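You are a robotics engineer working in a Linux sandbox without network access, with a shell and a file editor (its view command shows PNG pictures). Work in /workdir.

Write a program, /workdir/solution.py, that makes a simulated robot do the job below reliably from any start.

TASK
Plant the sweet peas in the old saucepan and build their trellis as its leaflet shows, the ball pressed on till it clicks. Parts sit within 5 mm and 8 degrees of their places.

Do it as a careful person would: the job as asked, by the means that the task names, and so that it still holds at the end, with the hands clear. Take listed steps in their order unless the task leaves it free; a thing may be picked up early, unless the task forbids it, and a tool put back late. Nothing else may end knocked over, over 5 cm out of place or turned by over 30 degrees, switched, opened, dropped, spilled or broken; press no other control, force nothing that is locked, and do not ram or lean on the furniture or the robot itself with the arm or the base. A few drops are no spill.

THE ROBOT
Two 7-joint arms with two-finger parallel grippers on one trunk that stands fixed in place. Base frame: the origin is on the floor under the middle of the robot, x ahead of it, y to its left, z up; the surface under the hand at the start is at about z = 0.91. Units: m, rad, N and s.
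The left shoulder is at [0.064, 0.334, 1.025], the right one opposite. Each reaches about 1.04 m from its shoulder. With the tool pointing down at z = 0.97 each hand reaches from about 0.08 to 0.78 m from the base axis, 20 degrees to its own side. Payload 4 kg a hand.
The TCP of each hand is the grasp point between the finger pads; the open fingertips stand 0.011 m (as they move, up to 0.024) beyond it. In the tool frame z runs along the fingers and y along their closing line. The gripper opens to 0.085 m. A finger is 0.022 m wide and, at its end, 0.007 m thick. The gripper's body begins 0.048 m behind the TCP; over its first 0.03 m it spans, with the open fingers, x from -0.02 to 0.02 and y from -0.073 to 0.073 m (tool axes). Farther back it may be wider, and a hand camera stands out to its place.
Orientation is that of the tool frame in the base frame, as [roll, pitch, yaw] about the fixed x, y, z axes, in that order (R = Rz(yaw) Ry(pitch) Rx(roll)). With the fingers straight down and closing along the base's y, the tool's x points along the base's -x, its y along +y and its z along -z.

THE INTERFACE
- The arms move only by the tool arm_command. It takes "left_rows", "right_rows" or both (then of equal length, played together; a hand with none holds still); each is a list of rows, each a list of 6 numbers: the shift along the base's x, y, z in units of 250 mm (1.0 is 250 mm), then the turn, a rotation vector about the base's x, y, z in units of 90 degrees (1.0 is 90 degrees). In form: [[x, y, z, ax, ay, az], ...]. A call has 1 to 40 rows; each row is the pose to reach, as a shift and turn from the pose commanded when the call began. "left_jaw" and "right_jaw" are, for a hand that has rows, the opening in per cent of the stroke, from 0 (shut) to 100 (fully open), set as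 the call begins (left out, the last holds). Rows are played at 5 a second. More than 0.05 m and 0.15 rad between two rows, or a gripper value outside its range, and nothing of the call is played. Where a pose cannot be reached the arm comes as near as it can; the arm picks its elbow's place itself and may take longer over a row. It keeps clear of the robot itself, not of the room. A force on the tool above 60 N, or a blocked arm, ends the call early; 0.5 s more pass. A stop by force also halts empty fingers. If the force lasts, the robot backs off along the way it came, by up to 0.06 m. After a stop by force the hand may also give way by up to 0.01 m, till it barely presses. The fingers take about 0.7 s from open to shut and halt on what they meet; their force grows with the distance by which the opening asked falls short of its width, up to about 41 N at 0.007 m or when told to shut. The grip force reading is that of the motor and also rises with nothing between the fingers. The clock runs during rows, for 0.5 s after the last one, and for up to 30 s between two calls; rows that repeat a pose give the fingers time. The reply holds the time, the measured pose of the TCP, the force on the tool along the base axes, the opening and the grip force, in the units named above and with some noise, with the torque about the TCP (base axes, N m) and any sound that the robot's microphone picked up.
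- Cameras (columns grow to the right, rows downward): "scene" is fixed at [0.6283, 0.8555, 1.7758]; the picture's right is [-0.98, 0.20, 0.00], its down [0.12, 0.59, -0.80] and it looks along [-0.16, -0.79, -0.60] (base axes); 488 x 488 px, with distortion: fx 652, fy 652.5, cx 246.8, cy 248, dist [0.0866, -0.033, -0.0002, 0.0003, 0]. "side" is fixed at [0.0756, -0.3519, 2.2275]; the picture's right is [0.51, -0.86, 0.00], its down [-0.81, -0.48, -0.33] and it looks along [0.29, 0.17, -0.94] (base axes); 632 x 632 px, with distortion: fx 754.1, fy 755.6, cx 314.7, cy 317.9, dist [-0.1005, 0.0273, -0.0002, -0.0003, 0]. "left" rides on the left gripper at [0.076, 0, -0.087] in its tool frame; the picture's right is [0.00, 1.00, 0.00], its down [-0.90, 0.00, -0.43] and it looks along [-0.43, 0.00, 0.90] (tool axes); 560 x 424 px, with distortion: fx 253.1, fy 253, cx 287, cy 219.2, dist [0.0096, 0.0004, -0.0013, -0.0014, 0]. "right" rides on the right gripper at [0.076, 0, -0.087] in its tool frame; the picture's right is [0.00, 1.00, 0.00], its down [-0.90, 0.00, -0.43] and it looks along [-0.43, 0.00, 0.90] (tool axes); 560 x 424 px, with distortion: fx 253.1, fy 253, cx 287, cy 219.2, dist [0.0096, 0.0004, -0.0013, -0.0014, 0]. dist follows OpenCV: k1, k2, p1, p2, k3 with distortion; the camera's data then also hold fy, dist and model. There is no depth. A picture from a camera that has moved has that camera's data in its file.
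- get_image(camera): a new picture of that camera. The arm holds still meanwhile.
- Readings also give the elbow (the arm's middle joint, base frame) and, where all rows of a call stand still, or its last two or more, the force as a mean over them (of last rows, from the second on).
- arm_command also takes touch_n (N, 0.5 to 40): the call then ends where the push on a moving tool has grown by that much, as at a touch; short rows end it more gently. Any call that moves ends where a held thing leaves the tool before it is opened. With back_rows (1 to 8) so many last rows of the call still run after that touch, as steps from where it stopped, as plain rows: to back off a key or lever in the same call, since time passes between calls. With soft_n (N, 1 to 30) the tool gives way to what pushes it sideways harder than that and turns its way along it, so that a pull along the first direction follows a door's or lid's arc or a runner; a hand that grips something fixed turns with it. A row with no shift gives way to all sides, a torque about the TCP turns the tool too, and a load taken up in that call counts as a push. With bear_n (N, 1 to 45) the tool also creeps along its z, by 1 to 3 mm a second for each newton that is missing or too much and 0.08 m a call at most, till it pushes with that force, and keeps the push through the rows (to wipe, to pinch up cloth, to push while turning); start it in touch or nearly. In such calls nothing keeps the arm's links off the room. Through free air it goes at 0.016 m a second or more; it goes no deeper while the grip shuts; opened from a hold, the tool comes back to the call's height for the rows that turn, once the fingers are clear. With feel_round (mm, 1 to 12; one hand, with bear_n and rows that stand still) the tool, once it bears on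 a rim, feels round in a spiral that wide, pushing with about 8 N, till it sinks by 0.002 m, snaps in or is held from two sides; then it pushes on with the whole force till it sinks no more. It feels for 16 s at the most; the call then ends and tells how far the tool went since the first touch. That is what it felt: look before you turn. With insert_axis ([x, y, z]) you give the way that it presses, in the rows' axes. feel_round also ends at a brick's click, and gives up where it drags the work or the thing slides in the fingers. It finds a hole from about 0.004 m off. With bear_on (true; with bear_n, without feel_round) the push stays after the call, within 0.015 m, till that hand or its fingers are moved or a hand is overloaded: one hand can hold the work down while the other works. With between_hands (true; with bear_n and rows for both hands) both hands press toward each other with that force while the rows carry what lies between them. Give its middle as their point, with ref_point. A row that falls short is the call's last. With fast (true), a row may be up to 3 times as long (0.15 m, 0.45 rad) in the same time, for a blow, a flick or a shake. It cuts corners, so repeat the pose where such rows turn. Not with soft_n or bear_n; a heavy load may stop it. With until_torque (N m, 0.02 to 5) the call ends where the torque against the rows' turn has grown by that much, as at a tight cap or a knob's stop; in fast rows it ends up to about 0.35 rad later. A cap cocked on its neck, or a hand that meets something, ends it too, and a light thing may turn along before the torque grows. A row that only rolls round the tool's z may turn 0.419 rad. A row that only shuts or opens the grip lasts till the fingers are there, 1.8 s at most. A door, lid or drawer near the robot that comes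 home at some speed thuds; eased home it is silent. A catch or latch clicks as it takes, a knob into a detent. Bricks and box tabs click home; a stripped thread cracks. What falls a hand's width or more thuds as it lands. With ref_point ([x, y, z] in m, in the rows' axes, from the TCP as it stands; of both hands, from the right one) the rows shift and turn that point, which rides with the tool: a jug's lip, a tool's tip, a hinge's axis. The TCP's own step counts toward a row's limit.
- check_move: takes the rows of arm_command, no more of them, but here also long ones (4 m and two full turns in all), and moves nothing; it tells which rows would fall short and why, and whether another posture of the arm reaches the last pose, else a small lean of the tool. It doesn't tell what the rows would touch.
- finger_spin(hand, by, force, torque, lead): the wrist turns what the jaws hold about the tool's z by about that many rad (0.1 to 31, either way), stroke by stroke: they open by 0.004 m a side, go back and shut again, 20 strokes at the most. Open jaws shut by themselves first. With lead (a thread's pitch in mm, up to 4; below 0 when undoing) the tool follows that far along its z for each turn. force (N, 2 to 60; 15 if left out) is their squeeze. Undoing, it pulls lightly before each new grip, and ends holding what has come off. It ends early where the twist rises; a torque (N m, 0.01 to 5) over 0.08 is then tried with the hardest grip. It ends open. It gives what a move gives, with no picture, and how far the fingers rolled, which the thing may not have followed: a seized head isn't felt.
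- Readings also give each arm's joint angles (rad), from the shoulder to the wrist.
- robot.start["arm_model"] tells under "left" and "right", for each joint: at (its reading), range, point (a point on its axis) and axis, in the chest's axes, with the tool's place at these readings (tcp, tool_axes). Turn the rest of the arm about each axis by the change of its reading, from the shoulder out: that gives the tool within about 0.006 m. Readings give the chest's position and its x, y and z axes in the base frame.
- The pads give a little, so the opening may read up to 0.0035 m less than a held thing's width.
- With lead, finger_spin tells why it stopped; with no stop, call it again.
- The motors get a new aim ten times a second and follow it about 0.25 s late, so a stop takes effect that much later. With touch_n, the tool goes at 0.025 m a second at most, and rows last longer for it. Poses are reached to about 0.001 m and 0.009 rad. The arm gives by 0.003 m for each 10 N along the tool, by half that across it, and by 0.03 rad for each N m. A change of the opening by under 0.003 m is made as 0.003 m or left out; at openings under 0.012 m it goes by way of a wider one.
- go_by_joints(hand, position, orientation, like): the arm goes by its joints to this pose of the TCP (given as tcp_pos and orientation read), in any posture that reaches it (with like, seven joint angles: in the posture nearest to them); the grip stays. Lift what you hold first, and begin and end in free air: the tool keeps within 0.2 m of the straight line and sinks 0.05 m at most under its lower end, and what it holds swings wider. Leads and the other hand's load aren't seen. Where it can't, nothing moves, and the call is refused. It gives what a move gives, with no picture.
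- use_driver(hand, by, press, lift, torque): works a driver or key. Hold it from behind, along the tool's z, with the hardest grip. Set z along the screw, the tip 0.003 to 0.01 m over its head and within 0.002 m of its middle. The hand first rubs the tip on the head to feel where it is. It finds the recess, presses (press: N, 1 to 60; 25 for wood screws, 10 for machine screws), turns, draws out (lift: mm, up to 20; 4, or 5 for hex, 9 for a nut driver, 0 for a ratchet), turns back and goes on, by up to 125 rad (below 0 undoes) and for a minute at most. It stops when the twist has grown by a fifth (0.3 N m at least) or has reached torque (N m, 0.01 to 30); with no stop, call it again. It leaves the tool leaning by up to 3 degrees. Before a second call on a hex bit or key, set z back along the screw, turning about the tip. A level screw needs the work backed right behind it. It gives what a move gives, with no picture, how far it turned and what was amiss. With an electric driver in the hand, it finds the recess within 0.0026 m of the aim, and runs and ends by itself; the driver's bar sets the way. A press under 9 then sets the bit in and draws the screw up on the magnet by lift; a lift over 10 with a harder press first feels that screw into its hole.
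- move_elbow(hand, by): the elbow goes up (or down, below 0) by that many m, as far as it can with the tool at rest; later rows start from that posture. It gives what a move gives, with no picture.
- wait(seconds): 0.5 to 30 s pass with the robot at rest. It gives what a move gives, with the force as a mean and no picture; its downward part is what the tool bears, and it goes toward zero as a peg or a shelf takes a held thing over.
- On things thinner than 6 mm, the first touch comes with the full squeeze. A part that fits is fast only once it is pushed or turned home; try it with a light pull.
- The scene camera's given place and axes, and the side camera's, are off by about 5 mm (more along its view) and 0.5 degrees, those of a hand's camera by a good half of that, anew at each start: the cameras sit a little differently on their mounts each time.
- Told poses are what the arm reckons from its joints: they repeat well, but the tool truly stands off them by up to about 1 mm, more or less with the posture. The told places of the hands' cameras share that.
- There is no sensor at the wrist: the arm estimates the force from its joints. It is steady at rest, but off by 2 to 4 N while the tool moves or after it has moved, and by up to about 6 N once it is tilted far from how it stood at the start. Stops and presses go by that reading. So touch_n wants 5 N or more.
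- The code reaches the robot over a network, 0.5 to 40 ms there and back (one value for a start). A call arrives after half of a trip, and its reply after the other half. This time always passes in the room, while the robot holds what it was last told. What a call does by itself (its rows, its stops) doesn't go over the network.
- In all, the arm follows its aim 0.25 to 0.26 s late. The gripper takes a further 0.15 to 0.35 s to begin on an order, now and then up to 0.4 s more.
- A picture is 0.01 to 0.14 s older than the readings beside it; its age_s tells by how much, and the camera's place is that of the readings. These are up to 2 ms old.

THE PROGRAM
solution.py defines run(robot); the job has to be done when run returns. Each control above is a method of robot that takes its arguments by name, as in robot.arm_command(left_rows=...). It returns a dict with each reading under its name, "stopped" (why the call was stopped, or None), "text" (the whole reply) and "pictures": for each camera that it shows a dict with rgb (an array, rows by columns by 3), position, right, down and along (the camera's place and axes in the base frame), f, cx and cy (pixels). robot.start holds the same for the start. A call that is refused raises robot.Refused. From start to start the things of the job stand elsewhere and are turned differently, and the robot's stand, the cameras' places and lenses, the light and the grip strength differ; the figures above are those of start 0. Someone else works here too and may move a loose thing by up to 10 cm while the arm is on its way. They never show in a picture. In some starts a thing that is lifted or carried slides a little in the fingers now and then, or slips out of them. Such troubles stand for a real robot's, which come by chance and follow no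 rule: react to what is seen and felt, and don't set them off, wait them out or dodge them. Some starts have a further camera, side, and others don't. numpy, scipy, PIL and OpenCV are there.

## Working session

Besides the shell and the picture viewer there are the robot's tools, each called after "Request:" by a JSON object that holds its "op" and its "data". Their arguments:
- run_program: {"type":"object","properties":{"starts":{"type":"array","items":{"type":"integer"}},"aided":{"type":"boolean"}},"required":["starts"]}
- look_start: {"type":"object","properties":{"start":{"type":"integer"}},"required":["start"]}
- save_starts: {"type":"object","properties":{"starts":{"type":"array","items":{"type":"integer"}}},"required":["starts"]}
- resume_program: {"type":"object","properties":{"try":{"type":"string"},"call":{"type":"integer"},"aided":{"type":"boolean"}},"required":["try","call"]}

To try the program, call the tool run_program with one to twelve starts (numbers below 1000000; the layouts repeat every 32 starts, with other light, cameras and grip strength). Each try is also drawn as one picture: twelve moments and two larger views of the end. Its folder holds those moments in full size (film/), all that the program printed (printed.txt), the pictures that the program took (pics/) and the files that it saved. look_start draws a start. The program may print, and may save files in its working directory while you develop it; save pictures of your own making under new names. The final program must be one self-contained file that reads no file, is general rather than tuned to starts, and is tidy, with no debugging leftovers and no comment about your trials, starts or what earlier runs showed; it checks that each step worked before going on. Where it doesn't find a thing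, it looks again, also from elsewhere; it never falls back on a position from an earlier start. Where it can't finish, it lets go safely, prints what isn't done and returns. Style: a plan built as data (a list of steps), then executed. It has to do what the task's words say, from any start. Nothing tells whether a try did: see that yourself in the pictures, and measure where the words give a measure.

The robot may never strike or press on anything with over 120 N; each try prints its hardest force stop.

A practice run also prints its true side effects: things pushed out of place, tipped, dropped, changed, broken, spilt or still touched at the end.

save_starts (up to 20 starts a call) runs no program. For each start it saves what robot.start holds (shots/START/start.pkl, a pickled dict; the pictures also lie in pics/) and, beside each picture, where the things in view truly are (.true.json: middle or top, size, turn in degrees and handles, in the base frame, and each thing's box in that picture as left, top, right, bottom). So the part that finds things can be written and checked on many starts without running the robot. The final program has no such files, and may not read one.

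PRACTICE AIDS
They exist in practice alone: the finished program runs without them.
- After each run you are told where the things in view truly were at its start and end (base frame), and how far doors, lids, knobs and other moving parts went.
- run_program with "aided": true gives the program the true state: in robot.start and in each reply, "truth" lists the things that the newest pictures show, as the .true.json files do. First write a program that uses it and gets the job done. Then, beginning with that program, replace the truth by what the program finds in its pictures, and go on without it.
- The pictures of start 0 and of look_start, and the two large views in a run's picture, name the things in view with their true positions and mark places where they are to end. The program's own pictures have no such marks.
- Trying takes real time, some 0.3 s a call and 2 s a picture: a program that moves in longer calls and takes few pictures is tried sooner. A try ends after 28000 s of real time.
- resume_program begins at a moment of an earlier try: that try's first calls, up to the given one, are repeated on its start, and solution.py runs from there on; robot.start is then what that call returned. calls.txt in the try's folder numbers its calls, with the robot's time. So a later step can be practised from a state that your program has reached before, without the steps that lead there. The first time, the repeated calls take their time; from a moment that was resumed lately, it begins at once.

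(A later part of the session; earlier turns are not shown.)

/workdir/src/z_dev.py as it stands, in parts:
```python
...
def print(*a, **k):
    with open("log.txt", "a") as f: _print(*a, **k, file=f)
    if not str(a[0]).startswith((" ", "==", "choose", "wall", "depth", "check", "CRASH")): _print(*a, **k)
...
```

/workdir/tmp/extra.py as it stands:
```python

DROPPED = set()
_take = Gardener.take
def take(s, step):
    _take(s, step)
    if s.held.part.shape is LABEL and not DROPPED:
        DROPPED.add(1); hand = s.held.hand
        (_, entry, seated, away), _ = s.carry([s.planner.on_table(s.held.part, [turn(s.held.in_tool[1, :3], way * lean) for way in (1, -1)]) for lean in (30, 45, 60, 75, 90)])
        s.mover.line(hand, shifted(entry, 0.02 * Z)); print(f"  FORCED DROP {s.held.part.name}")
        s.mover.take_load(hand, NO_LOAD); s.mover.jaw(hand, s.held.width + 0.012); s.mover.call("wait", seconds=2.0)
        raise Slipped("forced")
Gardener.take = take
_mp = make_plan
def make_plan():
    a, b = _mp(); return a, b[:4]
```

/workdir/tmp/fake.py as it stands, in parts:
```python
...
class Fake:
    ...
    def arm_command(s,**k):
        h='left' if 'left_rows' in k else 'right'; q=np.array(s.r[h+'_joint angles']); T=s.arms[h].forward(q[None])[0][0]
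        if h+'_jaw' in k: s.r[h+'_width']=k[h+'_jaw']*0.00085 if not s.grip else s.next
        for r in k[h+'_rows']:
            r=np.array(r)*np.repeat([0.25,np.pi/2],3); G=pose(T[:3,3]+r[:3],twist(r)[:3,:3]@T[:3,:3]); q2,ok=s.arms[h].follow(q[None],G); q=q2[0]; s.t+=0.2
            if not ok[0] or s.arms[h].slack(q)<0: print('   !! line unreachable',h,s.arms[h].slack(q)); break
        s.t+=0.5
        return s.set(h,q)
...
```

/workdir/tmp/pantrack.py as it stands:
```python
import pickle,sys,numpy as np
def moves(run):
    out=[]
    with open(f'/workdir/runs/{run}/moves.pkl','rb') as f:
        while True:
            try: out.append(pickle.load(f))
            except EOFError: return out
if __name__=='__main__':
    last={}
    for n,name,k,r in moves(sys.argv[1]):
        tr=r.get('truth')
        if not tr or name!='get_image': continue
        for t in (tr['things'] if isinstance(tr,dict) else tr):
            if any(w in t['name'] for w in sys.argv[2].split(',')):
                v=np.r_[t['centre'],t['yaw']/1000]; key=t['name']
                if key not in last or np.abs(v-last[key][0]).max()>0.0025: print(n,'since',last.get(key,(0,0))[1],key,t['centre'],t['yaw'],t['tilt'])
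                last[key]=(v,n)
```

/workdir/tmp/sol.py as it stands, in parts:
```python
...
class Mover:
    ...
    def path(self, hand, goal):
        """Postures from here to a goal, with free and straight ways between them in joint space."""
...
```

View /workdir/tmp/a.png

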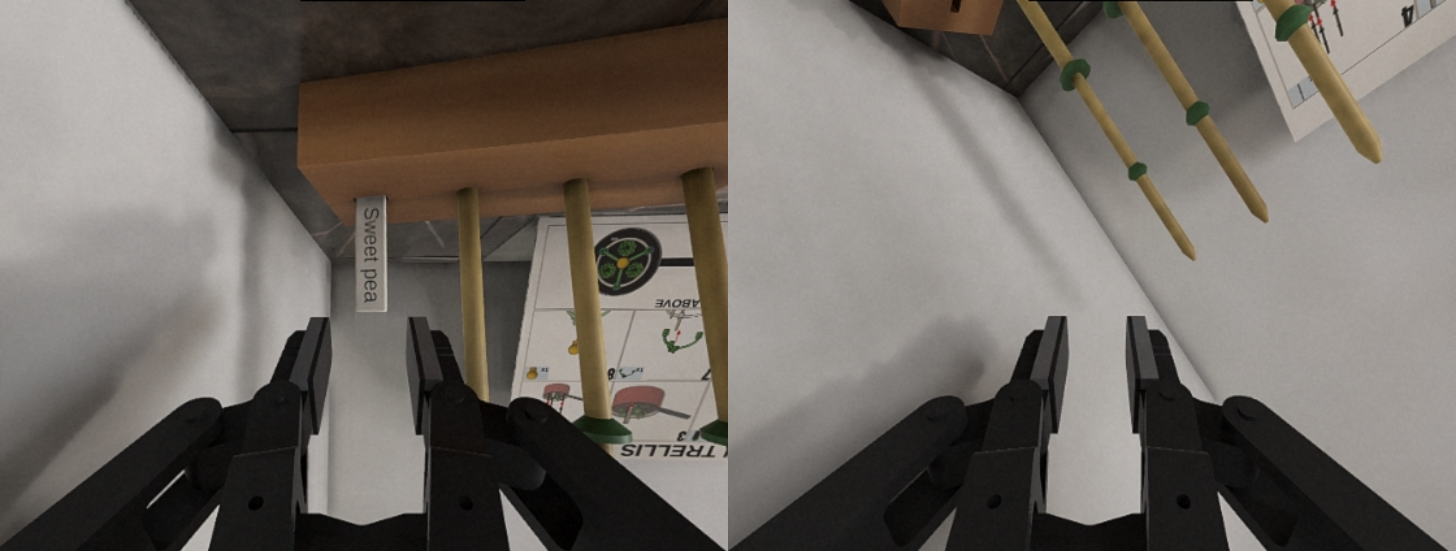

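```bash
cd /workdir/tmp; cat > t42.py <<'E'
import glob,re,os,numpy as np
from pantrack import moves
for d in sorted(glob.glob('/workdir/runs/0[23]*_start*')):
    run=os.path.basename(d)
    if not os.path.exists(d+'/moves.pkl') or not os.path.exists(d+'/log.txt'): continue
    L=open(d+'/log.txt').read().split('\n')
    try: M={m[0]:m for m in moves(run)}
    except Exception as e: continue
    az=None; out=[]
    for l in L:
        m=re.match(r'choose (\S+).* (left|right) .*tilt (\S+) az (\S+) above (\S+) at \[(.*)\]',l)
        if m: az=m.groups(); continue
        m=re.match(r'\s+#(\d+) .*jaw=0 ',l)
        if m and az and az[0]=='label' and abs(float(az[5].split()[2])-0.915)<0.002:
            n=int(m[1]); h=az[1]
            if n+1 not in M or M[n+1][1]=='get_image': continue
            f0=np.array(M[n][3][h+'_wrist_force']); f1=np.array(M[n+1][3][h+'_wrist_force'])
            t0=np.array(M[n-1][3][h+'_ft_torque']); t1=np.array(M[n][3][h+'_ft_torque'])
            rk=[(k,t['centre'],t['yaw']) for k,(_,nm,a,r) in M.items() if nm=='get_image' and r.get('truth') for t in (r['truth']['things'] if isinstance(r['truth'],dict) else r['truth']) if 'rack' in t['name']]
            b=[x for x in rk if x[0]<n]; a=[x for x in rk if x[0]>n]
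            mv=(np.round(1000*(np.array(a[0][1])-b[-1][1]))[:2].tolist(),a[0][2]-b[-1][2]) if a and b else None
            print(run,h[0],'tilt',az[2],'az',az[3],'w',M[n][3][h+'_width'],'dFz %.1f'%(f1-f0)[2],'Fz %.1f'%f1[2],'rack',mv)
            az=None
E
python t42.py > o1.txt; wc -l o1.txt; awk '{print $6}' o1.txt | sort | uniq -c; grep -v "az 0 \|az 180 " o1.txt | cut -c1-110; echo; sort -k10 -n o1.txt | head -8
```

```text
80 o1.txt
     13 -10
     11 -20
      9 -25
     14 -5
     33 0
022_start0 r tilt 50 az -25 w 0.0163 dFz -0.7 Fz -2.0 rack ([0.0, 0.0], 0.0)
022_start3 r tilt 62 az -25 w 0.0163 dFz -0.5 Fz -1.1 rack ([0.0, 0.0], 0.0)
022_start6 r tilt 44 az -10 w 0.0165 dFz -2.7 Fz 0.6 rack ([0.0, 0.0], 0.0)
022_start8 r tilt 50 az -5 w 0.0165 dFz -0.2 Fz 1.2 rack ([0.0, 0.0], 0.0)
022_start9 r tilt 50 az -10 w 0.0164 dFz -2.8 Fz -2.1 rack ([0.0, 0.0], 0.0)
023_start0 r tilt 50 az -25 w 0.0163 dFz -1.9 Fz -2.4 rack ([0.0, 0.0], 0.0)
023_start1 r tilt 50 az -20 w 0.0169 dFz -0.3 Fz -1.8 rack ([0.0, 0.0], 0.0)
023_start13 r tilt 44 az -5 w 0.0164 dFz -1.4 Fz -1.9 rack ([0.0, 0.0], 0.0)
023_start14 r tilt 44 az -10 w 0.0165 dFz -1.2 Fz -1.9 rack ([0.0, 0.0], 0.0)
023_start2 r tilt 44 az -5 w 0.0165 dFz -2.4 Fz -4.0 rack ([0.0, 0.0], 0.0)
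023_start3 r tilt 56 az -20 w 0.0166 dFz -1.3 Fz -1.4 rack ([0.0, 0.0], 0.0)
023_start8 r tilt 50 az -5 w 0.0165 dFz -0.8 Fz 1.4 rack ([0.0, 0.0], 0.0)
023_start9 r tilt 50 az -10 w 0.0164 dFz -4.7 Fz -2.8 rack ([0.0, 0.0], 0.0)
024_start32 r tilt 50 az -25 w 0.0165 dFz -1.2 Fz -0.4 rack ([0.0, 0.0], 1.0)
024_start33 r tilt 50 az -20 w 0.0168 dFz 0.4 Fz -0.5 rack ([0.0, 0.0], 0.0)
024_start35 r tilt 56 az -20 w 0.0168 dFz -2.6 Fz -3.4 rack ([0.0, 0.0], 0.0)
024_start38 r tilt 44 az -5 w 0.0161 dFz -1.4 Fz -1.0 rack ([0.0, 0.0], 0.0)
024_start45 r tilt 44 az -5 w 0.0165 dFz -1.3 Fz -1.6 rack ([0.0, 0.0], 0.0)
024_start46 r tilt 44 az -10 w 0.0165 dFz -0.5 Fz 0.1 rack ([0.0, 0.0], 0.0)
028_start38 r tilt 44 az -5 w 0.0161 dFz 0.2 Fz -0.1 rack ([0.0, 0.0], 0.0)
030_start34 r tilt 44 az -5 w 0.0163 dFz -1.3 Fz -0.7 rack ([0.0, 0.0], 0.0)
030_start40 r tilt 50 az -5 w 0.0164 dFz -0.6 Fz -0.1 rack ([0.0, 0.0], 0.0)
030_start41 r tilt 50 az -10 w 0.0163 dFz 0.5 Fz 1.5 rack ([0.0, 0.0], 0.0)
030_start65 r tilt 50 az -20 w 0.0168 dFz 0.9 Fz 1.5 rack ([0.0, 0.0], 0.0)
030_start67 r tilt 56 az -20 w 0.0168 dFz -0.4 Fz 0.2 rack ([0.0, 0.0], 0.0)
030_start70 r tilt 50 az -5 w 0.016 dFz -0.4 Fz -2.8 rack ([0.0, 0.0], 0.0)
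033_start110 r tilt 38 az -10 w 0.0165 dFz -2.2 Fz -0.4 rack ([0.0, 0.0], 0.0)
033_start110 r tilt 38 az -10 w 0.0165 dFz -2.3 Fz 0.1 rack ([0.0, 0.0], 0.0)
033_start96 r tilt 50 az -25 w 0.0164 dFz -1.2 Fz -0.8 rack ([0.0, 0.0], 0.0)
033_start96 r tilt 50 az -25 w 0.0164 dFz -0.4 Fz -0.5 rack ([0.0, 0.0], 0.0)
033_start98 r tilt 44 az -10 w 0.0164 dFz -0.1 Fz 0.9 rack ([0.0, 0.0], 0.0)
034_start128 r tilt 50 az -25 w 0.0163 dFz -1.3 Fz 0.0 rack ([0.0, 0.0], 0.0)
034_start129 r tilt 50 az -20 w 0.0166 dFz -1.1 Fz -1.1 rack ([0.0, 0.0], 0.0)
034_start130 r tilt 44 az -10 w 0.0164 dFz -1.2 Fz -2.8 rack ([0.0, 0.0], 0.0)
034_start134 r tilt 44 az -5 w 0.0161 dFz -0.8 Fz 1.4 rack ([0.0, 0.0], 0.0)
034_start136 r tilt 44 az -5 w 0.0164 dFz -1.7 Fz 0.7 rack ([0.0, 0.0], 0.0)
034_start99 r tilt 56 az -20 w 0.0167 dFz -2.9 Fz -3.7 rack ([0.0, 0.0], 0.0)
036_start192 r tilt 50 az -25 w 0.0165 dFz 0.6 Fz -0.3 rack ([0.0, 0.0], 0.0)
036_start193 r tilt 50 az -20 w 0.0168 dFz -3.0 Fz -0.8 rack ([0.0, 0.0], 0.0)
036_start195 r tilt 56 az -20 w 0.0167 dFz -1.7 Fz -2.4 rack ([0.0, 0.0], 0.0)
036_start200 r tilt 44 az -5 w 0.0163 dFz -3.3 Fz -1.8 rack ([0.0, 0.0], 0.0)
036_start201 r tilt 50 az -10 w 0.0166 dFz -0.3 Fz 0.6 rack ([0.0, 0.0], 0.0)
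036_start205 r tilt 38 az -5 w 0.0164 dFz 0.5 Fz -0.7 rack ([0.0, 0.0], 0.0)
036_start206 r tilt 38 az -10 w 0.0165 dFz -2.5 Fz -2.3 rack ([0.0, 0.0], 0.0)
037_start224 r tilt 50 az -25 w 0.0163 dFz -0.8 Fz 0.2 rack ([0.0, 0.0], 1.0)
037_start227 r tilt 56 az -20 w 0.0168 dFz -1.9 Fz 0.7 rack ([0.0, 0.0], 0.0)
037_start233 r tilt 56 az -10 w 0.0164 dFz -5.3 Fz -3.8 rack ([112.0, -24.0], 19.0)

037_start233 r tilt 56 az -10 w 0.0164 dFz -5.3 Fz -3.8 rack ([112.0, -24.0], 19.0)
023_start9 r tilt 50 az -10 w 0.0164 dFz -4.7 Fz -2.8 rack ([0.0, 0.0], 0.0)
023_start5 r tilt 44 az 0 w 0.016 dFz -3.9 Fz -1.9 rack ([0.0, 0.0], 0.0)
024_start44 r tilt 44 az 0 w 0.016 dFz -3.8 Fz -3.9 rack ([0.0, 0.0], 0.0)
034_start140 r tilt 44 az 0 w 0.016 dFz -3.3 Fz -1.6 rack ([0.0, 0.0], 0.0)
036_start200 r tilt 44 az -5 w 0.0163 dFz -3.3 Fz -1.8 rack ([0.0, 0.0], 0.0)
036_start193 r tilt 50 az -20 w 0.0168 dFz -3.0 Fz -0.8 rack ([0.0, 0.0], 0.0)
034_start99 r tilt 56 az -20 w 0.0167 dFz -2.9 Fz -3.7 rack ([0.0, 0.0], 0.0)
```

```bash
cd /workdir; cat src/h_eyes.py
```

```text
# ---------------------------------------------------------------- finding things

TOP = ((0.2, 0.75), (-0.68, 0.3))        # the part of the table that is searched
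# hand, the middle of what it looks at, and the camera's azimuth and elevation as seen from there
SURVEY = [("left", (0.45, 0.0), 170, 70), ("right", (0.45, -0.38), 170, 70),
          ("left", (0.58, -0.15), 90, 70), ("right", (0.58, -0.38), 110, 70),
          ("left", (0.36, -0.2), 90, 55), ("right", (0.4, -0.45), 130, 70),
          ("left", (0.55, -0.35), 70, 55), ("left", (0.5, 0.1), 120, 70)]
# the directions from which each camera looks at the pan to learn how it sits
CALIBRATION = {"left": [(180, 70), (120, 40), (75, 55), (200, 40)],
               "right": [(180, 70), (200, 40), (255, 55), (150, 45)]}


def near_to(azimuth, elevation):
    """A dislike of camera directions that grows with their distance from this one."""
    return lambda a, e: (abs((a - azimuth + 180) % 360 - 180) * np.cos(np.radians(elevation)) + abs(e - elevation)) / 10


def around(frame, reach):
    return [(max(low, middle - reach), min(high, middle + reach)) for middle, (low, high) in zip(frame[:2, 3], TOP)]


def in_fingers(shape, frame, pads):
    """A guess for a part between two pads. The label's outline says little about its turn, so that is kept."""
    if shape is LABEL:
        return Guess(shape, frame, (0.004, 0.002, 0.004, 0.03, 0.08, 0.0005), pose(pads[:3, 3], frame[:3, :3]))
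    return Guess(shape, frame, (0.004, 0.001, 0.004, 0.02, 0.08, 0.04), pads)


class Eyes:
    """Keeps the places of the things up to date."""

    def __init__(self, mover, room):
        self.mover, self.room = mover, room
        self.pan, self.rack = room.things[:2]

    def heed(self, views, *but):
        for view in views:
            view.heed([thing for thing in self.room.things
                       if thing.frame is not None and (thing not in but or thing.shape is PAN)])

    @staticmethod
    def resting(thing, frame, doubt=0.01):
        """A guess for a thing that rests on something level."""
        leaning = {CANE: 0.02, LABEL: 0.01, BALL: 0.15}.get(thing.shape, 0.002)
        turning = 0.03 if thing.shape is LABEL and frame[2, 2] > 0.9 else 0.3
        looks = TOPPLED_SEEDLING if thing.shape is SEEDLING and frame[2, 2] < 0.9 else thing.looks
        return Guess(looks, frame, (doubt, doubt, 0.0001, leaning, leaning, turning))

    def find(self, thing, views, area, fallen=False, ignore=(), least_score=0.25):
        """Search an area for a thing; tells whether it was found."""
        self.heed(views, thing, *ignore)
        mark = np.vstack([corners for _, corners in thing.looks.pieces]).mean(0)
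        twins = [place(t.frame, mark) for t in self.room.things
                 if t.shape is thing.shape and t is not thing and t.frame is not None]
        guesses = []
        for rest in thing.rests[:None if fallen else 1]:
            upright = rest[2, 2] > 0.9
            yaws = range(-60, 60, 5) if upright and thing.period in (120, 360) else \
                [0] if upright and not thing.period else range(0, 180 if upright else 360, 10)
            for score, frame in search(self.resting(thing, rest).shape, [rest], yaws, views, area):
                guess = self.resting(thing, frame)
                if score > least_score:
                    fit([guess], views)
                    taken = any(np.linalg.norm((place(guess.frame, mark) - twin)[:2]) < 0.025 for twin in twins)
                    if guess.quality > 0.5 and not taken:
                        guesses.append((score * guess.share, guess.frame))
        if guesses:
            thing.frame = max(guesses, key=lambda guess: guess[0])[1]
            self.find_turn(thing, views, 0)
        return bool(guesses)

    @staticmethod
    def writing_lead(frame, views):
        """How much more writing (dark between light margins) the upper half of a lying label bears than the lower."""
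        heights = np.linspace(0.007, LABEL_LENGTH - 0.007, 40)
        face = [[(-0.0022, y, z) for z in heights] for y in (-0.0055, 0.0055, -0.0015, 0.0015)]
        lead, total = 0, 1
        for view in views:
            uv, depth = view.project(place(frame, face))
            white, shown = sample(view.colour("white"), uv), view.shows(uv, depth).min(0)
            weights = shown * shown[::-1] * (0.2 / depth.mean()) ** 2
            lead += (weights * (white[:2] - white[2:]).sum(0)) @ np.sign(heights - LABEL_LENGTH / 2)
            total += weights.sum() / 2
        return lead / total

    def find_turn(self, thing, views, margin):
        """Some things look much alike in other turns, so try those too; a new one has to win by a margin."""
        if thing.shape is LABEL and thing.frame[2, 2] < 0.5 and self.writing_lead(thing.frame, views) < -margin:
            thing.frame = thing.frame @ pose(LABEL_LENGTH * Z) @ turn(X, 180)
        if thing.shape in (BLUE_HOOP, WHITE_HOOP, BALL):
            centre = pose(place(thing.frame, BALL_NECK * Z * (thing.shape is BALL)))
            guesses = [self.resting(thing, centre @ turn(Z, a) @ inverse(centre) @ thing.frame)
                       for a in np.linspace(0, thing.period or 360, 16, endpoint=False)]
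            for guess in guesses:
                fit([guess], views, FINE)
            thing.frame = max(guesses, key=lambda guess: guess.share + margin * (guess is guesses[0])).frame

    @staticmethod
    def find_in_fingers(shape, pads, frame, views):
        """The best guess for a held part, which may have slid between the pads and turned about its own axis."""
        def merit(guess):
            """The farther a guess is from where the part was, the better it has to fit."""
            moved = np.linalg.norm(place(guess.frame, shape.sparse) - place(frame, shape.sparse), axis=1).max()
            return guess.share - min(1.5 * moved, 0.15) - 0.01 * (guess is not still)

        def best_of(so_far, frames):
            guesses = [in_fingers(shape, candidate, pads) for candidate in frames]
            for guess in guesses:
                fit([guess], views)
            return max([so_far] + [guess for guess in guesses if guess.quality > 0.45], key=merit)

        still = in_fingers(shape, frame, pads)
        fit([still], views, FINE)
        best = best_of(still, [shifted(frame, -depth * Z) for depth in (0, 0.006, 0.012, 0.018, 0.024)])
        if shape is not SEEDLING:
            best = best_of(best, search_fingers(shape, pads, frame, views))
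        if shape in (BLUE_HOOP, WHITE_HOOP):
            best = best_of(best, [best.frame @ turn(Z, degrees) for degrees in (-24, -18, -12, -6, 6, 12, 18, 24)])
        return best

    def find_racked(self, thing, views, fallen):
        """Find a cane or the label in the rack; tells whether it is there."""
        if self.rack.frame is None or thing.shape not in (CANE, LABEL):
            return False
        self.heed(views, thing)
        self.rack.frame = self.rack.frame @ turn(Z, 180 * (self.rack.frame[0, 0] < 0))
        free = [slot for slot in RACK_SLOTS if all(t.slot is not slot for t in self.room.things)]
        guesses = [self.resting(thing, self.rack.frame @ slot, 0.004) for slot in free]
        for guess in guesses:
            fit([guess], views)
        best = max(range(len(free)), key=lambda k: guesses[k].quality)
        if guesses[best].quality > (0.2 if len(free) == 1 and not fallen else 0.5):
            thing.frame, thing.slot = guesses[best].frame, free[best]
        return thing.slot is not None

    def confirm(self, thing, views, doubt=0.01):
        """Refine a thing's place if it is still about where it was. What stands in the rack counts as one thing."""
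        racked = [t for t in self.room.things if t.slot is not None]
        if thing in racked or (thing is self.rack and racked):
            self.heed(views, *racked)
            shape = Shape(pieces_of((t.shape, t.slot) for t in racked))
            doubts = (doubt, doubt, 0.0001, 0.003, 0.003, 10 * doubt)
            guess = Guess(shape, self.rack.frame, doubts, pose(thing.frame[:3, 3]))
            thing = self.rack
        else:
            self.heed(views, thing)
            guess = self.resting(thing, thing.frame, doubt)
        fit([guess], views)
        if guess.quality > 0.4:
            self.move(thing, guess.frame)
            self.find_turn(thing, views, 0.08)
        return guess.quality > 0.4

    def move(self, thing, frame):
        """Note a thing's new place; what stands in it goes along."""
        for part in self.room.things:
            if thing is self.rack and part.slot is not None:
                part.frame = frame @ part.slot
            if thing is self.pan and part.placed:
                part.frame = frame @ inverse(thing.frame) @ part.frame
        thing.frame = frame

    def look_round(self, things, views=(), least=0, fallen=False):
        """Look from one place after another till all these things are found."""
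        views = list(views)
        for count, (hand, target, azimuth, elevation) in enumerate(SURVEY, 1):
            views += self.mover.watch(hand, (*target, TABLE + 0.05), 0.4, near_to(azimuth, elevation), self.room.things)
            if views and count >= least and all([self.spot(thing, views, TOP, fallen) for thing in things]):
                return views
            missing = [thing for thing in things if thing.frame is None]
            if self.rack in things and any(thing.shape in (CANE, LABEL) for thing in missing):
                for thing in things:
                    if thing.shape in (RACK, CANE, LABEL):
                        thing.frame = thing.slot = None
        raise Trouble("not found: " + ", ".join(thing.name for thing in missing))

    def look_at(self, frame, distance, ignore, elevation=70):
        """A view of the table at this place, if a free hand can get there."""
        hand = HANDS[bool(frame[1, 3] < -0.12)]
        direction = near_to(170, elevation) if elevation > 60 else near_to(90, elevation)
        return self.mover.watch(hand, (*frame[:2, 3], TABLE + 0.04), distance, direction, ignore)

    def spot(self, thing, views, area, fallen):
        """Whether a thing's place is known, or can be told from these views."""
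        return thing.frame is not None or self.find_racked(thing, views, fallen) \
            or (fallen or thing.shape is not LABEL) and self.find(thing, views, area, fallen)

    def find_again(self, thing, views, fallen=False):
        """Find a thing that is not where it was: near there first, then anywhere."""
        lost = [thing]
        if thing.slot is not None:
            lost = [self.rack] + [t for t in self.room.things if t.slot is not None]
        stood = lost[0].frame
        for hand in HANDS:
            if np.linalg.norm((self.mover.tool(hand) - stood)[:2, 3]) < 0.3:
                self.mover.rise(hand, TABLE + max(t.shape.high[2] for t in lost) + 0.08)
        views = views + self.look_at(stood, 0.36, lost)
        if fallen:
            views += self.look_at(stood, 0.3, lost, 40)
        for t in lost:
            t.frame = t.slot = None
        if not all([self.spot(t, views, around(stood, 0.15), fallen) for t in lost]):
            views = self.look_round(lost, views, fallen=True)
        self.confirm(thing, views)

    def check_pan(self, hand):
        """Find the pan again with this hand's camera, as one thing with what stands in it."""
        pan, planted, views = self.pan, [thing for thing in self.room.things if thing.placed], []
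        pieces = pieces_of((t.shape, inverse(pan.frame) @ t.frame) for t in planted if t.shape is not SEEDLING)
        whole = Thing(pan.name, Shape(pan.looks.pieces + pieces), pan.period, pan.rests)
        for azimuth in (90, 170, 130):
            views += self.mover.watch(hand, place(pan.frame, whole.shape.middle), 0.32,
                                      near_to(SIDES[hand] * azimuth, 50), planted)
            if len(views) > 1 and self.find(whole, views, around(pan.frame, 0.13), ignore=planted, least_score=0):
                return self.move(pan, whole.frame)
        raise Trouble("the saucepan is not found again")

    def find_at(self, part, frames):
        """Find a part close to one of these poses, if need be with a look from elsewhere; tells whether it is there."""
        views = [self.mover.view(hand) for hand in HANDS]
        for azimuth in (150, 210, None):
            self.heed(views, part)
            guesses = [Guess(part.looks, frame, (0.003, 0.003, 0.004, 0.04, 0.04, 0.02)) for frame in frames]
            for guess in guesses:
                fit([guess], views)
            best = max(guesses, key=lambda guess: guess.share + 0.05 * (guess is guesses[0]))
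            if best.quality > 0.45:
                part.frame = best.frame
                return True
            if azimuth:
                views += self.mover.watch(HANDS[azimuth > 180], place(frames[0], part.shape.middle), 0.26,
                                          near_to(azimuth, 40), [part])
        return False

    def find_missing(self, but):
        missing = [thing for thing in self.room.things if thing.frame is None and thing is not but]
        if missing:
            self.look_round(missing, fallen=True)

    def survey(self):
        """Find everything from above, then learn from close looks at the pan how the cameras sit."""
        mover, room = self.mover, self.room
        views = [mover.view(hand) for hand in HANDS]
        with suppress(Trouble):
            room.measure(views)
        for hand in HANDS:
            mover.rise_clear(hand)
        views = self.look_round(room.things, views, least=2)
        room.floor = TABLE
        for hand, directions in CALIBRATION.items():
            for direction in directions:
                views += mover.watch(hand, place(self.pan.frame, FERRULES), 0.24, near_to(*direction))
        sharp = [thing for thing in room.things if thing.shape in (PAN, BLUE_HOOP, WHITE_HOOP, DOME)]
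        self.heed(views, *sharp)
        mover.mounts = fit([self.resting(thing, thing.frame) for thing in sharp], views, calibrate=True)
        for view in views:
            view.frame = view.told @ mover.mounts[view.hand]
        room.measure(views)
        ball = next(thing for thing in room.things if thing.shape is BALL)
        views += self.look_at(ball.frame, 0.25, [ball])
        for thing in room.things:
            if thing.slot is None:
                self.confirm(thing, views)
```

```bash
cd /workdir; cat src/c_vision.py; cat src/z_dev.py
```

```text
# ---------------------------------------------------------------- seeing

# colour: (hue, half width of the hues, least saturation)
HUES = {"brown": (28, 13, 0.15), "wood": (28, 7, 0.33), "straw": (44, 10, 0.27), "brass": (46, 8, 0.32),
        "yellow": (48, 12, 0.42), "green": (108, 30, 0.24), "blue": (217, 20, 0.26)}


def ramp(value, middle, width):
    return np.clip((value - middle) / width + 0.5, 0, 1)


def sample(image, uv, outside=0):
    uv = np.asarray(uv, np.float32)
    return cv2.remap(image, uv[..., 0], uv[..., 1], cv2.INTER_LINEAR, borderValue=outside)


def camera_pose(picture):
    axes = np.array([picture["right"], picture["down"], picture["along"]], float).T
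    return pose(picture["position"], Rotation.from_matrix(axes).as_matrix())


class View:
    """One picture, with its camera's pose and the part of it that the robot does not cover."""

    def __init__(self, picture, hand, correction, spheres):
        self.hand = hand
        self.told = camera_pose(picture)
        self.frame = self.told @ correction
        self.focal = np.array([picture["f"], picture.get("fy", picture["f"])])
        self.centre = np.array([picture["cx"], picture["cy"]])
        self.dist = np.asarray(picture.get("dist", np.zeros(5)), float)
        image = cv2.GaussianBlur(np.asarray(picture["rgb"], np.float32), (0, 0), 0.7)
        usable = image[(image.min(2) > 25) & (image.max(2) < 245)]
        self.image = image / np.median(usable / usable.mean(1, keepdims=True), 0)
        self.hsv = cv2.cvtColor(self.image / 255, cv2.COLOR_RGB2HSV)
        self.maps = {}
        self.free = self.uncovered(spheres)
        self.depth = np.full(self.free.shape, 9.0, np.float32)

    def rays(self, uv):
        """Directions of these pixels in the base frame."""
        lens = np.array([[self.focal[0], 0, self.centre[0]], [0, self.focal[1], self.centre[1]], [0, 0, 1]])
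        flat = cv2.undistortPoints(np.reshape(uv, (-1, 1, 2)).astype(float), lens, self.dist)[:, 0]
        return unit(np.c_[flat, np.ones(len(flat))]) @ self.frame[:3, :3].T

    def uncovered(self, spheres):
        height, width = self.image.shape[:2]
        grid = np.stack(np.meshgrid(np.arange(1.5, width, 4), np.arange(1.5, height, 4)), -1)
        towards = spheres[:, :3] - self.frame[:3, 3]
        distance, radius = np.linalg.norm(towards, axis=1), spheres[:, 3] + 0.001
        apart = distance > radius + 0.005
        limit = np.sqrt(distance[apart] ** 2 - radius[apart] ** 2)
        hidden = (self.rays(grid).astype(np.float32) @ towards[apart].T.astype(np.float32) > limit).any(1)
        free = cv2.resize(np.float32(~hidden).reshape(grid.shape[:2]), (width, height))
        return cv2.erode(np.float32(free > 0.5), np.ones((7, 7)), borderValue=0)

    def project(self, points, frame=None):
        local = place(inverse(self.frame if frame is None else frame), points)
        depth = local[..., 2]
        x, y = np.clip(local[..., :2] / np.maximum(depth, 0.01)[..., None], -2, 2).T
        k1, k2, p1, p2, k3 = self.dist
        r2 = x * x + y * y
        scale = 1 + r2 * (k1 + r2 * (k2 + r2 * k3))
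        bent = np.array([x * scale + 2 * p1 * x * y + p2 * (r2 + 2 * x * x),
                         y * scale + p1 * (r2 + 2 * y * y) + 2 * p2 * x * y]).T
        return np.where(depth[..., None] > 0.01, bent * self.focal + self.centre, -999.0), depth

    def colour(self, name):
        """How much each pixel looks like this colour; white and black count relative to their neighbours."""
        if name not in self.maps:
            hue, saturation, value = self.hsv.transpose(2, 0, 1)
            if name == "white":
                result = np.log(self.image.min(2) + 12) / 1.1
            elif name == "black":
                result = -np.log(self.image.mean(2) + 6) / 0.9
            else:
                middle, width, least = HUES[name]
                off = np.abs((hue - middle + 180) % 360 - 180)
                result = ramp(width, off, 0.7 * width) * ramp(saturation, least, 0.2) * ramp(value, 0.06, 0.05)
            self.maps[name] = result.astype(np.float32)
        return self.maps[name]

    def heed(self, things):
        """Note how far off these things are at each pixel, for they hide what lies behind them."""
        height, width = np.array(self.free.shape) // 3 + 1
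        nearest = np.full((height, width), 9.0, np.float32)
        for thing in things:
            uv, depth = self.project(place(thing.frame, thing.shape.cloud))
            u, v = np.floor(uv / 3).astype(int).T
            inside = (u >= 0) & (u < width) & (v >= 0) & (v < height)
            np.minimum.at(nearest, (v[inside], u[inside]), depth[inside])
        self.depth = cv2.resize(cv2.erode(nearest, np.ones((3, 3))), None, fx=3, fy=3, interpolation=cv2.INTER_NEAREST)

    def shows(self, uv, depth):
        return sample(self.free, uv) * (sample(self.depth, uv) > np.asarray(depth) - 0.012)


def outline(shape, frame, view, camera):
    """Points on a shape's outline in a view (in the shape's frame), their outward normals and colours."""
    covered = np.zeros(view.free.shape, np.uint8)
    points, normals, colours = [np.zeros((0, 3))], [np.zeros((0, 2))], []
    for colour, corners in shape.pieces:
        uv, depth = view.project(place(frame, corners), camera)
        if depth.min() < 0.02:
            continue
        hull = cv2.convexHull(uv.astype(np.float32), returnPoints=False)[:, 0]
        after = np.roll(hull, -1)
        sides = uv[after] - uv[hull]
        lengths = np.linalg.norm(sides, axis=1) + 1e-9
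        marks = np.arange(1.0, lengths.sum(), 2.0)
        side = np.searchsorted(np.cumsum(lengths), marks)
        share = ((np.cumsum(lengths)[side] - marks) / lengths[side])[:, None]
        points.append(corners[hull[side]] * share + corners[after[side]] * (1 - share))
        normals.append(sides[side, ::-1] * (1, -1) / lengths[side, None])
        colours += [colour] * len(side)
        cv2.fillConvexPoly(covered, np.round(uv[hull] * 16).astype(np.int32), 255, shift=4)
    points, normals, colours = np.vstack(points), np.vstack(normals), np.array(colours)
    if len(points):
        uv, depth = view.project(place(frame, points), camera)
        keep = (sample(covered, [uv + 2.2 * normals])[0] < 40) & (view.shows([uv], [depth])[0] > 0.9)
        points, normals, colours = points[keep], normals[keep], colours[keep]
    return points, normals, colours


def edges(view, uv, normals, colours, reach):
    """How far along each normal (pixels) the colour really ends, and how clearly."""
    offsets = np.arange(-reach - 2.5, reach + 2.6, 0.5)
    lines = uv[:, None] + offsets[:, None] * normals[:, None]
    likeness = np.zeros(lines.shape[:2], np.float32)
    for name in set(colours):
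        likeness[colours == name] = sample(view.colour(name), lines[colours == name])
    inside = (likeness[:, :-10] + likeness[:, 2:-8]) / 2
    beyond = (likeness[:, 10:] + likeness[:, 8:-2]) / 2
    free = sample(view.free, lines)
    step = np.clip(inside - beyond, 0, 1) * np.minimum(free[:, :-10], free[:, 10:])
    pixels = sample(view.image, lines)
    slope = np.linalg.norm(pixels[:, 4:] - pixels[:, :-4], axis=2)
    before, at, behind = slope[:, 2:-4], slope[:, 3:-3], slope[:, 4:-2]
    peak = (at >= before) & (at > behind)
    score = step * peak * np.sqrt(at) * np.exp(-0.5 * (offsets[5:-5] / reach) ** 2)
    best = np.arange(len(uv)), score.argmax(1)
    bend = np.minimum(before[best] + behind[best] - 2 * at[best], -1e-6)
    found = offsets[5:-5][best[1]] + 0.25 * (before[best] - behind[best]) / bend
    return found, np.where(score[best] > 0, ramp(step[best], 0.25, 0.3), 0)


@dataclass
class Guess:
    """Where a shape is thought to be, how sure that is (shift and turn in a pivot's axes), and how well it fits."""
    shape: Shape
    frame: np.ndarray
    doubt: tuple
    pivot: np.ndarray = None
    match: list = field(default_factory=list)
    count: list = field(default_factory=list)

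    @property
    def quality(self):
        """The best share of the outline that one view confirms."""
        return max([m / max(c, 30) for m, c in zip(self.match, self.count)], default=0.0)

    @property
    def share(self):
        """The share of the outline that all views together confirm."""
        return sum(self.match) / (sum(self.count) + 20)


POSTURE_DOUBT = (0.0006, 0.0006, 0.0006, 0.002, 0.002, 0.002)
MOUNT_DOUBT = (0.004, 0.004, 0.004, 0.008, 0.008, 0.008)
COARSE, FINE = (10, 6, 4, 2.5, 2.5), (4, 4, 2.5)       # how far off (pixels) an edge is looked for, round by round


def fit(guesses, views, reaches=COARSE, calibrate=False):
    """Move the guesses till their outlines lie on the pictures' edges. Returns the cameras' mount corrections."""
    first_view, first_mount = 6 * len(guesses), 6 * (len(guesses) + len(views))
    first_blur = first_mount + 6 * len(HANDS)
    doubt = np.concatenate([g.doubt for g in guesses] + [POSTURE_DOUBT] * len(views)
                           + [np.multiply(MOUNT_DOUBT, 1 if calibrate else 1e-3)] * len(HANDS)
                           + [[0.3] * (len(guesses) * len(views))])
    state = np.zeros(len(doubt))
    starts = [g.frame for g in guesses]
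    pivots = [pose(g.frame[:3, 3]) if g.pivot is None else g.pivot for g in guesses]

    def camera(j):
        mount = first_mount + 6 * HANDS.index(views[j].hand)
        own = first_view + 6 * j
        return views[j].frame @ twist(state[mount:mount + 6] + state[own:own + 6]), own, mount

    for reach in reaches:
        marks = []
        for (i, guess), (j, view) in product(enumerate(guesses), enumerate(views)):
            points, normals, colours = outline(guess.shape, guess.frame, view, camera(j)[0])
            if len(points):
                uv = view.project(place(guess.frame, points), camera(j)[0])[0]
                found, clear = edges(view, uv, normals, colours, reach * guess.shape.rough ** 0.7 // 0.5 * 0.5)
                marks.append((i, j, points, normals, (uv * normals).sum(1) + found, clear))
        for _ in range(4):
            normal, gradient = np.diag(doubt ** -2.0), -state / doubt ** 2
            for guess in guesses:
                guess.match, guess.count = [0.0] * len(views), [0] * len(views)
            for i, j, points, normals, wanted, clear in marks:
                guess, (frame, own, mount) = guesses[i], camera(j)
                blur = first_blur + i * len(views) + j
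                world = place(guess.frame, points)
                local = place(inverse(frame), world)
                miss = wanted - (views[j].project(world, frame)[0] * normals).sum(1) - state[blur]
                pull = normals * views[j].focal / local[:, 2:]
                pull = np.c_[pull, -(pull * local[:, :2]).sum(1) / local[:, 2]]
                pivot = pivots[i] @ pose(state[6 * i:6 * i + 3])
                at_pivot = pull @ frame[:3, :3].T @ pivot[:3, :3]
                rows = np.zeros((len(points), len(state)))
                rows[:, 6 * i:6 * i + 6] = np.c_[at_pivot, np.cross(place(inverse(pivot), world), at_pivot)]
                rows[:, own:own + 6] = rows[:, mount:mount + 6] = -np.c_[pull, np.cross(local, pull)]
                rows[:, blur] = 1
                spread = 0.22 * reach * guess.shape.rough
                weight = clear / (1 + (miss / spread) ** 2) ** 2 / (spread + 0.3) ** 2 / guess.shape.rough
                normal += rows.T @ (rows * weight[:, None])
                gradient += rows.T @ (weight * miss)
                guess.match[j] = float((clear * (np.abs(miss) < 1.2 * guess.shape.rough)).sum())
                guess.count[j] = len(points)
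            state += np.linalg.solve(normal, gradient)
            for i, guess in enumerate(guesses):
                guess.frame = pivots[i] @ twist(state[6 * i:6 * i + 6]) @ inverse(pivots[i]) @ starts[i]
    return {hand: twist(state[first_mount + 6 * k:first_mount + 6 * k + 6]) for k, hand in enumerate(HANDS)}


def probes(shape, frame):
    """Points in a resting shape and just beside it, as (colour, point, weight)."""
    random = np.random.default_rng(1)
    cloud = place(frame, shape.cloud)
    around = cloud[random.integers(len(cloud), size=1500)] + [polar(0.009, a) for a in random.uniform(0, 360, 1500)]
    around = around[cKDTree(cloud[:, :2]).query(around[:, :2])[0] > 0.006]
    result = []
    for colour, pieces in shape.inner.items():
        inner = thin_out(place(frame, np.vstack(pieces)), 0.002)
        outer = around[cKDTree(inner).query(around)[0] < 0.017]
        for points, sign in ((inner, 1), (outer, -1)):
            points = points[random.permutation(len(points))[:70]]
            result += [(colour, point, sign / len(points) / len(shape.inner)) for point in points]
    return result


def search(shape, rests, yaws, views, area, number=4):
    """The likeliest poses of a shape that rests in one of these ways, as (score, pose), the best first."""
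    cell, layer = 0.003, 0.008
    (x0, x1), (y0, y1) = area
    xs, ys = np.arange(x0, x1, cell), np.arange(y0, y1, cell)
    reach = int(max(np.linalg.norm(place(rest, shape.sparse)[:, :2], axis=1).max() for rest in rests) / cell) + 8
    grid = np.stack(np.meshgrid(x0 + cell * np.arange(-reach, len(xs) + reach),
                                y0 + cell * np.arange(-reach, len(ys) + reach), indexing="ij"), -1)
    layers = {}

    def seen_at(colour, level):
        if (colour, level) not in layers:
            total, weight = 0, 0
            for view in views:
                uv, depth = view.project(np.dstack([grid, np.full(grid.shape[:2], level * layer)]))
                likeness = view.colour(colour)
                if colour not in HUES:
                    likeness = np.clip(1.5 * (likeness - cv2.GaussianBlur(likeness, (0, 0), 12)), 0, 0.8)
                free = view.shows(uv, depth)
                total, weight = total + free * sample(likeness, uv), weight + free
            layers[colour, level] = total / np.maximum(weight + 0.3, 1)
        return layers[colour, level]

    best, choice = np.full((len(xs), len(ys)), -1.0), np.zeros((len(xs), len(ys)), int)
    frames = []
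    for rest in rests:
        marks = probes(shape, rest)
        for yaw in yaws:
            score = np.zeros(best.shape, np.float32)
            points = place(turn(Z, yaw), [point for _, point, _ in marks])
            for (colour, _, weight), (x, y, z) in zip(marks, points):
                i, j = reach + round(x / cell), reach + round(y / cell)
                score += weight * seen_at(colour, round(z / layer))[i:i + len(xs), j:j + len(ys)]
            choice[score > best] = len(frames)
            best = np.maximum(best, score)
            frames.append(turn(Z, yaw) @ rest)
    found = []
    for _ in range(number):
        i, j = np.unravel_index(best.argmax(), best.shape)
        found.append((float(best[i, j]), shifted(frames[choice[i, j]], (xs[i], ys[j], 0))))
        best[max(i - 11, 0):i + 12, max(j - 11, 0):j + 12] = -1
    return found


def search_fingers(shape, pads, frame, views, number=3):
    """The likeliest poses of a shape that may have slid or turned between two pads (y is their closing line)."""
    steps = np.arange(-0.024, 0.025, 0.003)
    slides = np.array(list(product(steps, [0], steps))) @ pads[:3, :3].T
    turned = [pads @ turn(Y, degrees) @ inverse(pads) @ frame for degrees in range(-90, 91, 3)]
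    scores, seen = np.zeros((2, len(turned), len(slides)))
    for (k, candidate), view in product(enumerate(turned), views):
        points, normals, colours = (values[::4] for values in outline(shape, candidate, view, view.frame))
        for name in set(colours):
            uv = view.project(place(candidate, points[colours == name]) + slides[:, None])[0]
            inner, outer = uv - 3 * normals[colours == name], uv + 3 * normals[colours == name]
            free = sample(view.free, inner) * sample(view.free, outer)
            step = sample(view.colour(name), inner) - sample(view.colour(name), outer)
            scores[k] += (free * np.clip(step, 0, 0.7)).sum(1)
            seen[k] += free.sum(1)
    scores, found = scores / (seen + 15), []
    for _ in range(number):
        k, best = np.unravel_index(scores.argmax(), scores.shape)
        found.append(shifted(turned[k], slides[best]))
        scores[max(k - 2, 0):k + 3, np.linalg.norm(slides - slides[best], axis=1) < 0.005] = -1
    return found


# ================================================================ DEV ONLY
import pickle, base64, traceback, time
np.set_printoptions(precision=4, suppress=True, linewidth=170)
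DEV = {"n": 0, "truth": {}, "G": None, "k": 0}
RESUME = None
_print = print
def print(*a, **k):
    with open("log.txt", "a") as f: _print(*a, **k, file=f)
    if not str(a[0]).startswith((" ", "==", "choose", "wall", "depth", "check", "CRASH")): _print(*a, **k)
def mm(v): return "[" + " ".join(f"{1000*a:.1f}" for a in v[:3]) + ("|" + " ".join(f"{np.degrees(a):.1f}" for a in v[3:]) if len(v) > 3 else "") + "]"
class Spy:
    def __init__(s, r): s.r = r; s.start = r.start; s.Refused = r.Refused; s.last = r.start
    def __getattr__(s, name):
        def f(**k):
            cpu = time.process_time() - DEV.get("cpu", 0); q0 = DEV["G"].mover.posture(k.get("hand", "left")) if DEV["G"] else 0
            try: out = getattr(s.r, name)(**k)
            except s.r.Refused as e:
                print("  REFUSED", DEV["n"], name, e, {a: np.round(b, 3).tolist() for a, b in k.items() if a in ("position", "orientation", "like")}, DEV["G"].mover.posture(k.get("hand", "left"))); raise
            DEV["n"] += 1; DEV["cpu"] = time.process_time() if "t" in out else DEV.get("cpu", 0); took = out.get("t", DEV.get("t", 0)) - DEV.get("t", 0) - cpu; DEV["t"] = out.get("t", DEV.get("t", 0))
            with open("moves.pkl", "ab") as fh: pickle.dump((DEV["n"], name, k, {a: b for a, b in out.items() if a not in ("pictures", "text", "arm_model")}), fh)
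            if name == "get_image":
                if out.get("truth"):
                    tr = out["truth"]; DEV["truth"] = tr["things"] if isinstance(tr, dict) else tr
                return out
            h = k.get("hand") or ("left" if "left_rows" in k else "right")
            extra = " ".join(f"{a.split('_')[-1 if a.endswith('jaw') else 0]}={b:.0f}" for a, b in k.items() if a.endswith("jaw") or a in ("touch_n", "bear_n", "feel_round", "soft_n"))
            note = ""
            if name == "go_by_joints":
                e = np.abs(np.array(out[h + "_joint angles"]) - k["like"]).max(); note = f"qerr {e:.2f}" if e > 0.2 else ""
                extra_t = took - 0.7 - 2.89 * np.abs(np.array(out[h + "_joint angles"]) - q0).max()
                if extra_t > 0.7: note += f" SLOW {extra_t:.1f} cpu {cpu:.1f}"
            low = out["text"].lower()
            snd = [l for l in out["text"].splitlines() if any(w in l.lower() for w in ("sound", "click", "thud", "felt", "heard"))]
            if extra or out["stopped"] or note or snd or np.abs(out[h + "_wrist_force"]).max() > 8:
                print(f"  #{DEV['n']} t{out['t']:.0f} {h[0]} {name[:3]} {extra} p{np.array(out[h+'_tcp_pos'])} F{np.round(out[h+'_wrist_force'],1)} w{out[h+'_width']:.4f} g{out[h+'_grip_force']:.0f}", (out["stopped"] or "").split(";")[0].replace("the force on the tool changed by as much as was asked", "TOUCH"), note, *snd)
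            return out
        return f
def draw(view, items, sc=3):
    im = (255 * (np.clip(view.image, 0, 255) / 255) ** 0.6).astype(np.uint8)[:, :, ::-1].copy(); im[view.free < 0.5] //= 2
    im = cv2.resize(im, None, fx=sc, fy=sc, interpolation=cv2.INTER_CUBIC); allp = []
    for shape, frame in items:
        pts, nr, col = outline(shape, frame, view, view.frame)
        if not len(pts): continue
        uv = view.project(place(frame, pts))[0]; f, c = edges(view, uv, nr, col, 2.5 * shape.rough // 0.5 * 0.5); allp.append(uv)
        for p, ff, cc in zip(uv, f, c):
            cv2.circle(im, tuple(np.round(((p + 0.5) * sc - 0.5) * 16).astype(int)), 10, (0, 255, 0) if cc > 0.5 and abs(ff) < 1.2 * shape.rough else (0, 0, 255), -1, cv2.LINE_AA, 4)
    if allp:
        a = np.vstack(allp); lo = np.maximum((a.min(0) - 30) * sc, 0).astype(int); hi = ((a.max(0) + 30) * sc).astype(int); im = im[lo[1]:hi[1], lo[0]:hi[0]]
    if view.frame[2, 1] > 0: im = cv2.rotate(im, cv2.ROTATE_180)
    return im
SHAPES = {k: v for k, v in list(globals().items()) if isinstance(v, Shape)}
def shape_name(s): return next((k for k, v in SHAPES.items() if v is s), "?")
_fit = fit
def fit(guesses, views, *a, **k):
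    before = [(shape_name(g.shape), g.frame, g.doubt, g.pivot) for g in guesses]
    out = _fit(guesses, views, *a, **k)
    who = traceback.extract_stack()[-2].name
    if who == "measure" and not a:
        if guesses: print("  mates", "; ".join(mm(difference(f, g.frame)) for (n, f, _, _), g in zip(before, guesses)))
        return out
    if (who == "find_at" or not who.startswith("find") or (who == "find_turn" and 0)) and not (who == "confirm" and len(views) > 3):
        tag = f"{DEV['n']:03d}_{who}_{DEV['k']}"; DEV["k"] += 1
        if len(views) < 5: print(f"  fit {tag}:", "; ".join(f"{n} {mm(difference(f, g.frame))} " + ",".join(f"{m:.0f}/{c}" for m, c in zip(g.match, g.count)) for (n, f, _, _), g in zip(before, guesses)))
        pickle.dump({"before": before, "after": [g.frame for g in guesses], "views": [(v.number, v.hand, v.frame, np.packbits(v.free > 0.5)) for v in views],
                     "things": [(t.name, shape_name(t.shape), t.frame) for t in DEV["G"].room.things]}, open(f"fit_{tag}.pkl", "wb"))
    return out
_view = Mover.view
def view(s, hand):
    v = _view(s, hand); DEV["pic"] = DEV.get("pic", 0) + 1; v.number = DEV["pic"]; return v
Mover.view = view
KEY = {"saucepan": "saucepan", "rack": "rack", "cane": "beaded", "label": "label", "blue": "blue", "white": "white", "dome": "dome", "ball": "ball", "seedling": "seedling"}
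def versus(t):
    c = [x for x in DEV["truth"] if KEY[t.name.split()[0]] in x["name"]]
    if not c or t.frame is None: return f"{t.name}: -"
    pts = place(t.frame, t.shape.cloud); mid = (pts.min(0) + pts.max(0)) / 2
    x = min(c, key=lambda x: np.linalg.norm(np.array(x["centre"]) - mid))
    return f"{t.name}: err{mm(np.r_[mid[:2] - x['centre'][:2], pts[:, 2].min() - x['foot_top_z'][0]])} true z{x['foot_top_z']} tilt {x['tilt']} yaw {x['yaw']} (mine {heading(t.frame[:3, 0]) - 90:.1f})"
def state(G):
    return {"things": [(t.frame, t.placed, shape_name(t.looks)) for t in G.room.things], "slots": [next((k for k, x in enumerate(RACK_SLOTS) if x is t.slot), None) for t in G.room.things], "held": G.held and (G.room.things.index(G.held.part), G.held.hand, G.held.in_tool, G.held.width, next((k for k, x in enumerate(RACK_SLOTS) if x is G.held.slot), None)), "mounts": G.mover.mounts, "room": (G.room.floor, G.room.wall, G.room.back), "n": DEV["n"]}
def wrap(cls, name, after):
    old = getattr(cls, name)
    def new(s, *a, **k):
        out = old(s, *a, **k); after(s, a, out); return out
    setattr(cls, name, new)
def saved(G, label):
    pickle.dump(state(G), open(f"state_{DEV['n']}.pkl", "wb")); print(f"== {label} done at call {DEV['n']} t {G.mover.readings['t']:.0f} cpu {time.process_time():.0f}")
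def after_survey(s, a, out):
    print("wall", s.room.wall, "back", s.room.back, "mounts", {h: mm(difference(np.eye(4), m)) for h, m in s.mover.mounts.items()})
    if DEV["truth"]:
        for t in s.room.things: print("  ", versus(t))
    saved(DEV["G"], "survey")
wrap(Eyes, "survey", after_survey)
def after_choose(s, a, out):
    tz = out[3].tool[:3, :3]; print(f"choose {out[0].name} {out[2]} aside {out[1]} leeway {s.room.leeway} w {out[3].width} tilt {angle(tz[:, 2], -Z):.0f} az {heading(tz[:, 2]):.0f} above {int(tz[2, 0] > 0)} at {out[0].frame[:3, 3]}")
wrap(Gardener, "choose", after_choose)
def after_put(s, a, out):
    if DEV["truth"]: print("  ", out, versus(a[1]))
    saved(s, a[1].name)
def after_measure(s, a, out):
    h = s.held; t = Thing(h.part.name, h.part.shape, 0, [], frame=s.mover.tool(h.hand) @ out[0])
    if DEV["truth"]: print(f"  grip #{DEV['n']} moved {1000 * np.linalg.norm(place(out[0], t.shape.sparse) - place(h.in_tool, t.shape.sparse), axis=1).max():.1f} mytilt {angle(t.frame[:3, 2], Z):.0f}", versus(t))
wrap(Gardener, "measure", after_measure)
wrap(Gardener, "check", after_put)
def dump(tag):
    G = DEV["G"]; st = state(G); st["readings"] = {k: v for k, v in G.mover.readings.items() if k not in ("pictures", "truth")}
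    st["start"] = {k: v for k, v in G.mover.robot.start.items() if k not in ("pictures", "truth")}; st["loads"] = G.mover.loads; st["path"] = DEV.get("path"); st["leeway"] = G.room.leeway; st["extra"] = {k: v for k, v in vars(G).items() if isinstance(v, (float, np.ndarray))}
    pickle.dump(st, open(f"dump_{tag}.pkl", "wb"))
def after_path(s, a, out):
    DEV["path"] = a
    if out is None: print("  no path", a[0], DEV["n"]); dump(f"path{DEV['n']}")
wrap(Mover, "path", after_path)
_init = Gardener.__init__
def init(s, robot):
    _init(s, robot); DEV["G"] = s
    if RESUME:
        st = pickle.loads(base64.b64decode(RESUME)); DEV["n"] = st["n"]; s.mover.mounts = st["mounts"]; s.room.floor, s.room.wall, s.room.back = st["room"]
        for t, (f, p, l) in zip(s.room.things, st["things"]): t.frame, t.placed, t.looks = f, p, SHAPES[l]
        for t, k in zip(s.room.things, st["slots"]): t.slot = None if k is None else RACK_SLOTS[k]
        if st["held"]: s.held = Held(s.room.things[st["held"][0]], *st["held"][1:4], None if st["held"][4] is None else RACK_SLOTS[st["held"][4]], False); s.mover.take_load(s.held.hand, load_spheres(s.held.part.shape, s.held.in_tool))
        s.steps = s.steps[sum(t.placed for t in s.room.things):]; s.eyes.survey = lambda: None
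        if "left_tcp_pos" not in robot.start or "arm_model" not in robot.start: print("resume keys", list(robot.start))
Gardener.__init__ = init
_run = run
def run(robot):
    try: _run(Spy(robot))
    except Exception as e: print("CRASH", repr(e), [f"{f.name}:{f.lineno}" for f in traceback.extract_tb(e.__traceback__)]); dump("crash")
```

```bash
cd /workdir; mv tmp/extra.py tmp/extra_label.py; cat > solution.py <<'E'
import numpy as np
def run(robot):
    for c in ("right","scene"):
        r=robot.get_image(camera=c)
    print(robot.wait(seconds=1.0)["text"][:600])
    r=robot.arm_command(right_rows=[[0,0,-0.02*k,0,0,0] for k in range(1,11)],touch_n=6)
    print(r["text"][:500])
    r=robot.arm_command(right_rows=[[0]*6],right_jaw=35)
    r=robot.get_image(camera="right")
E
```

```text
(no output)
```

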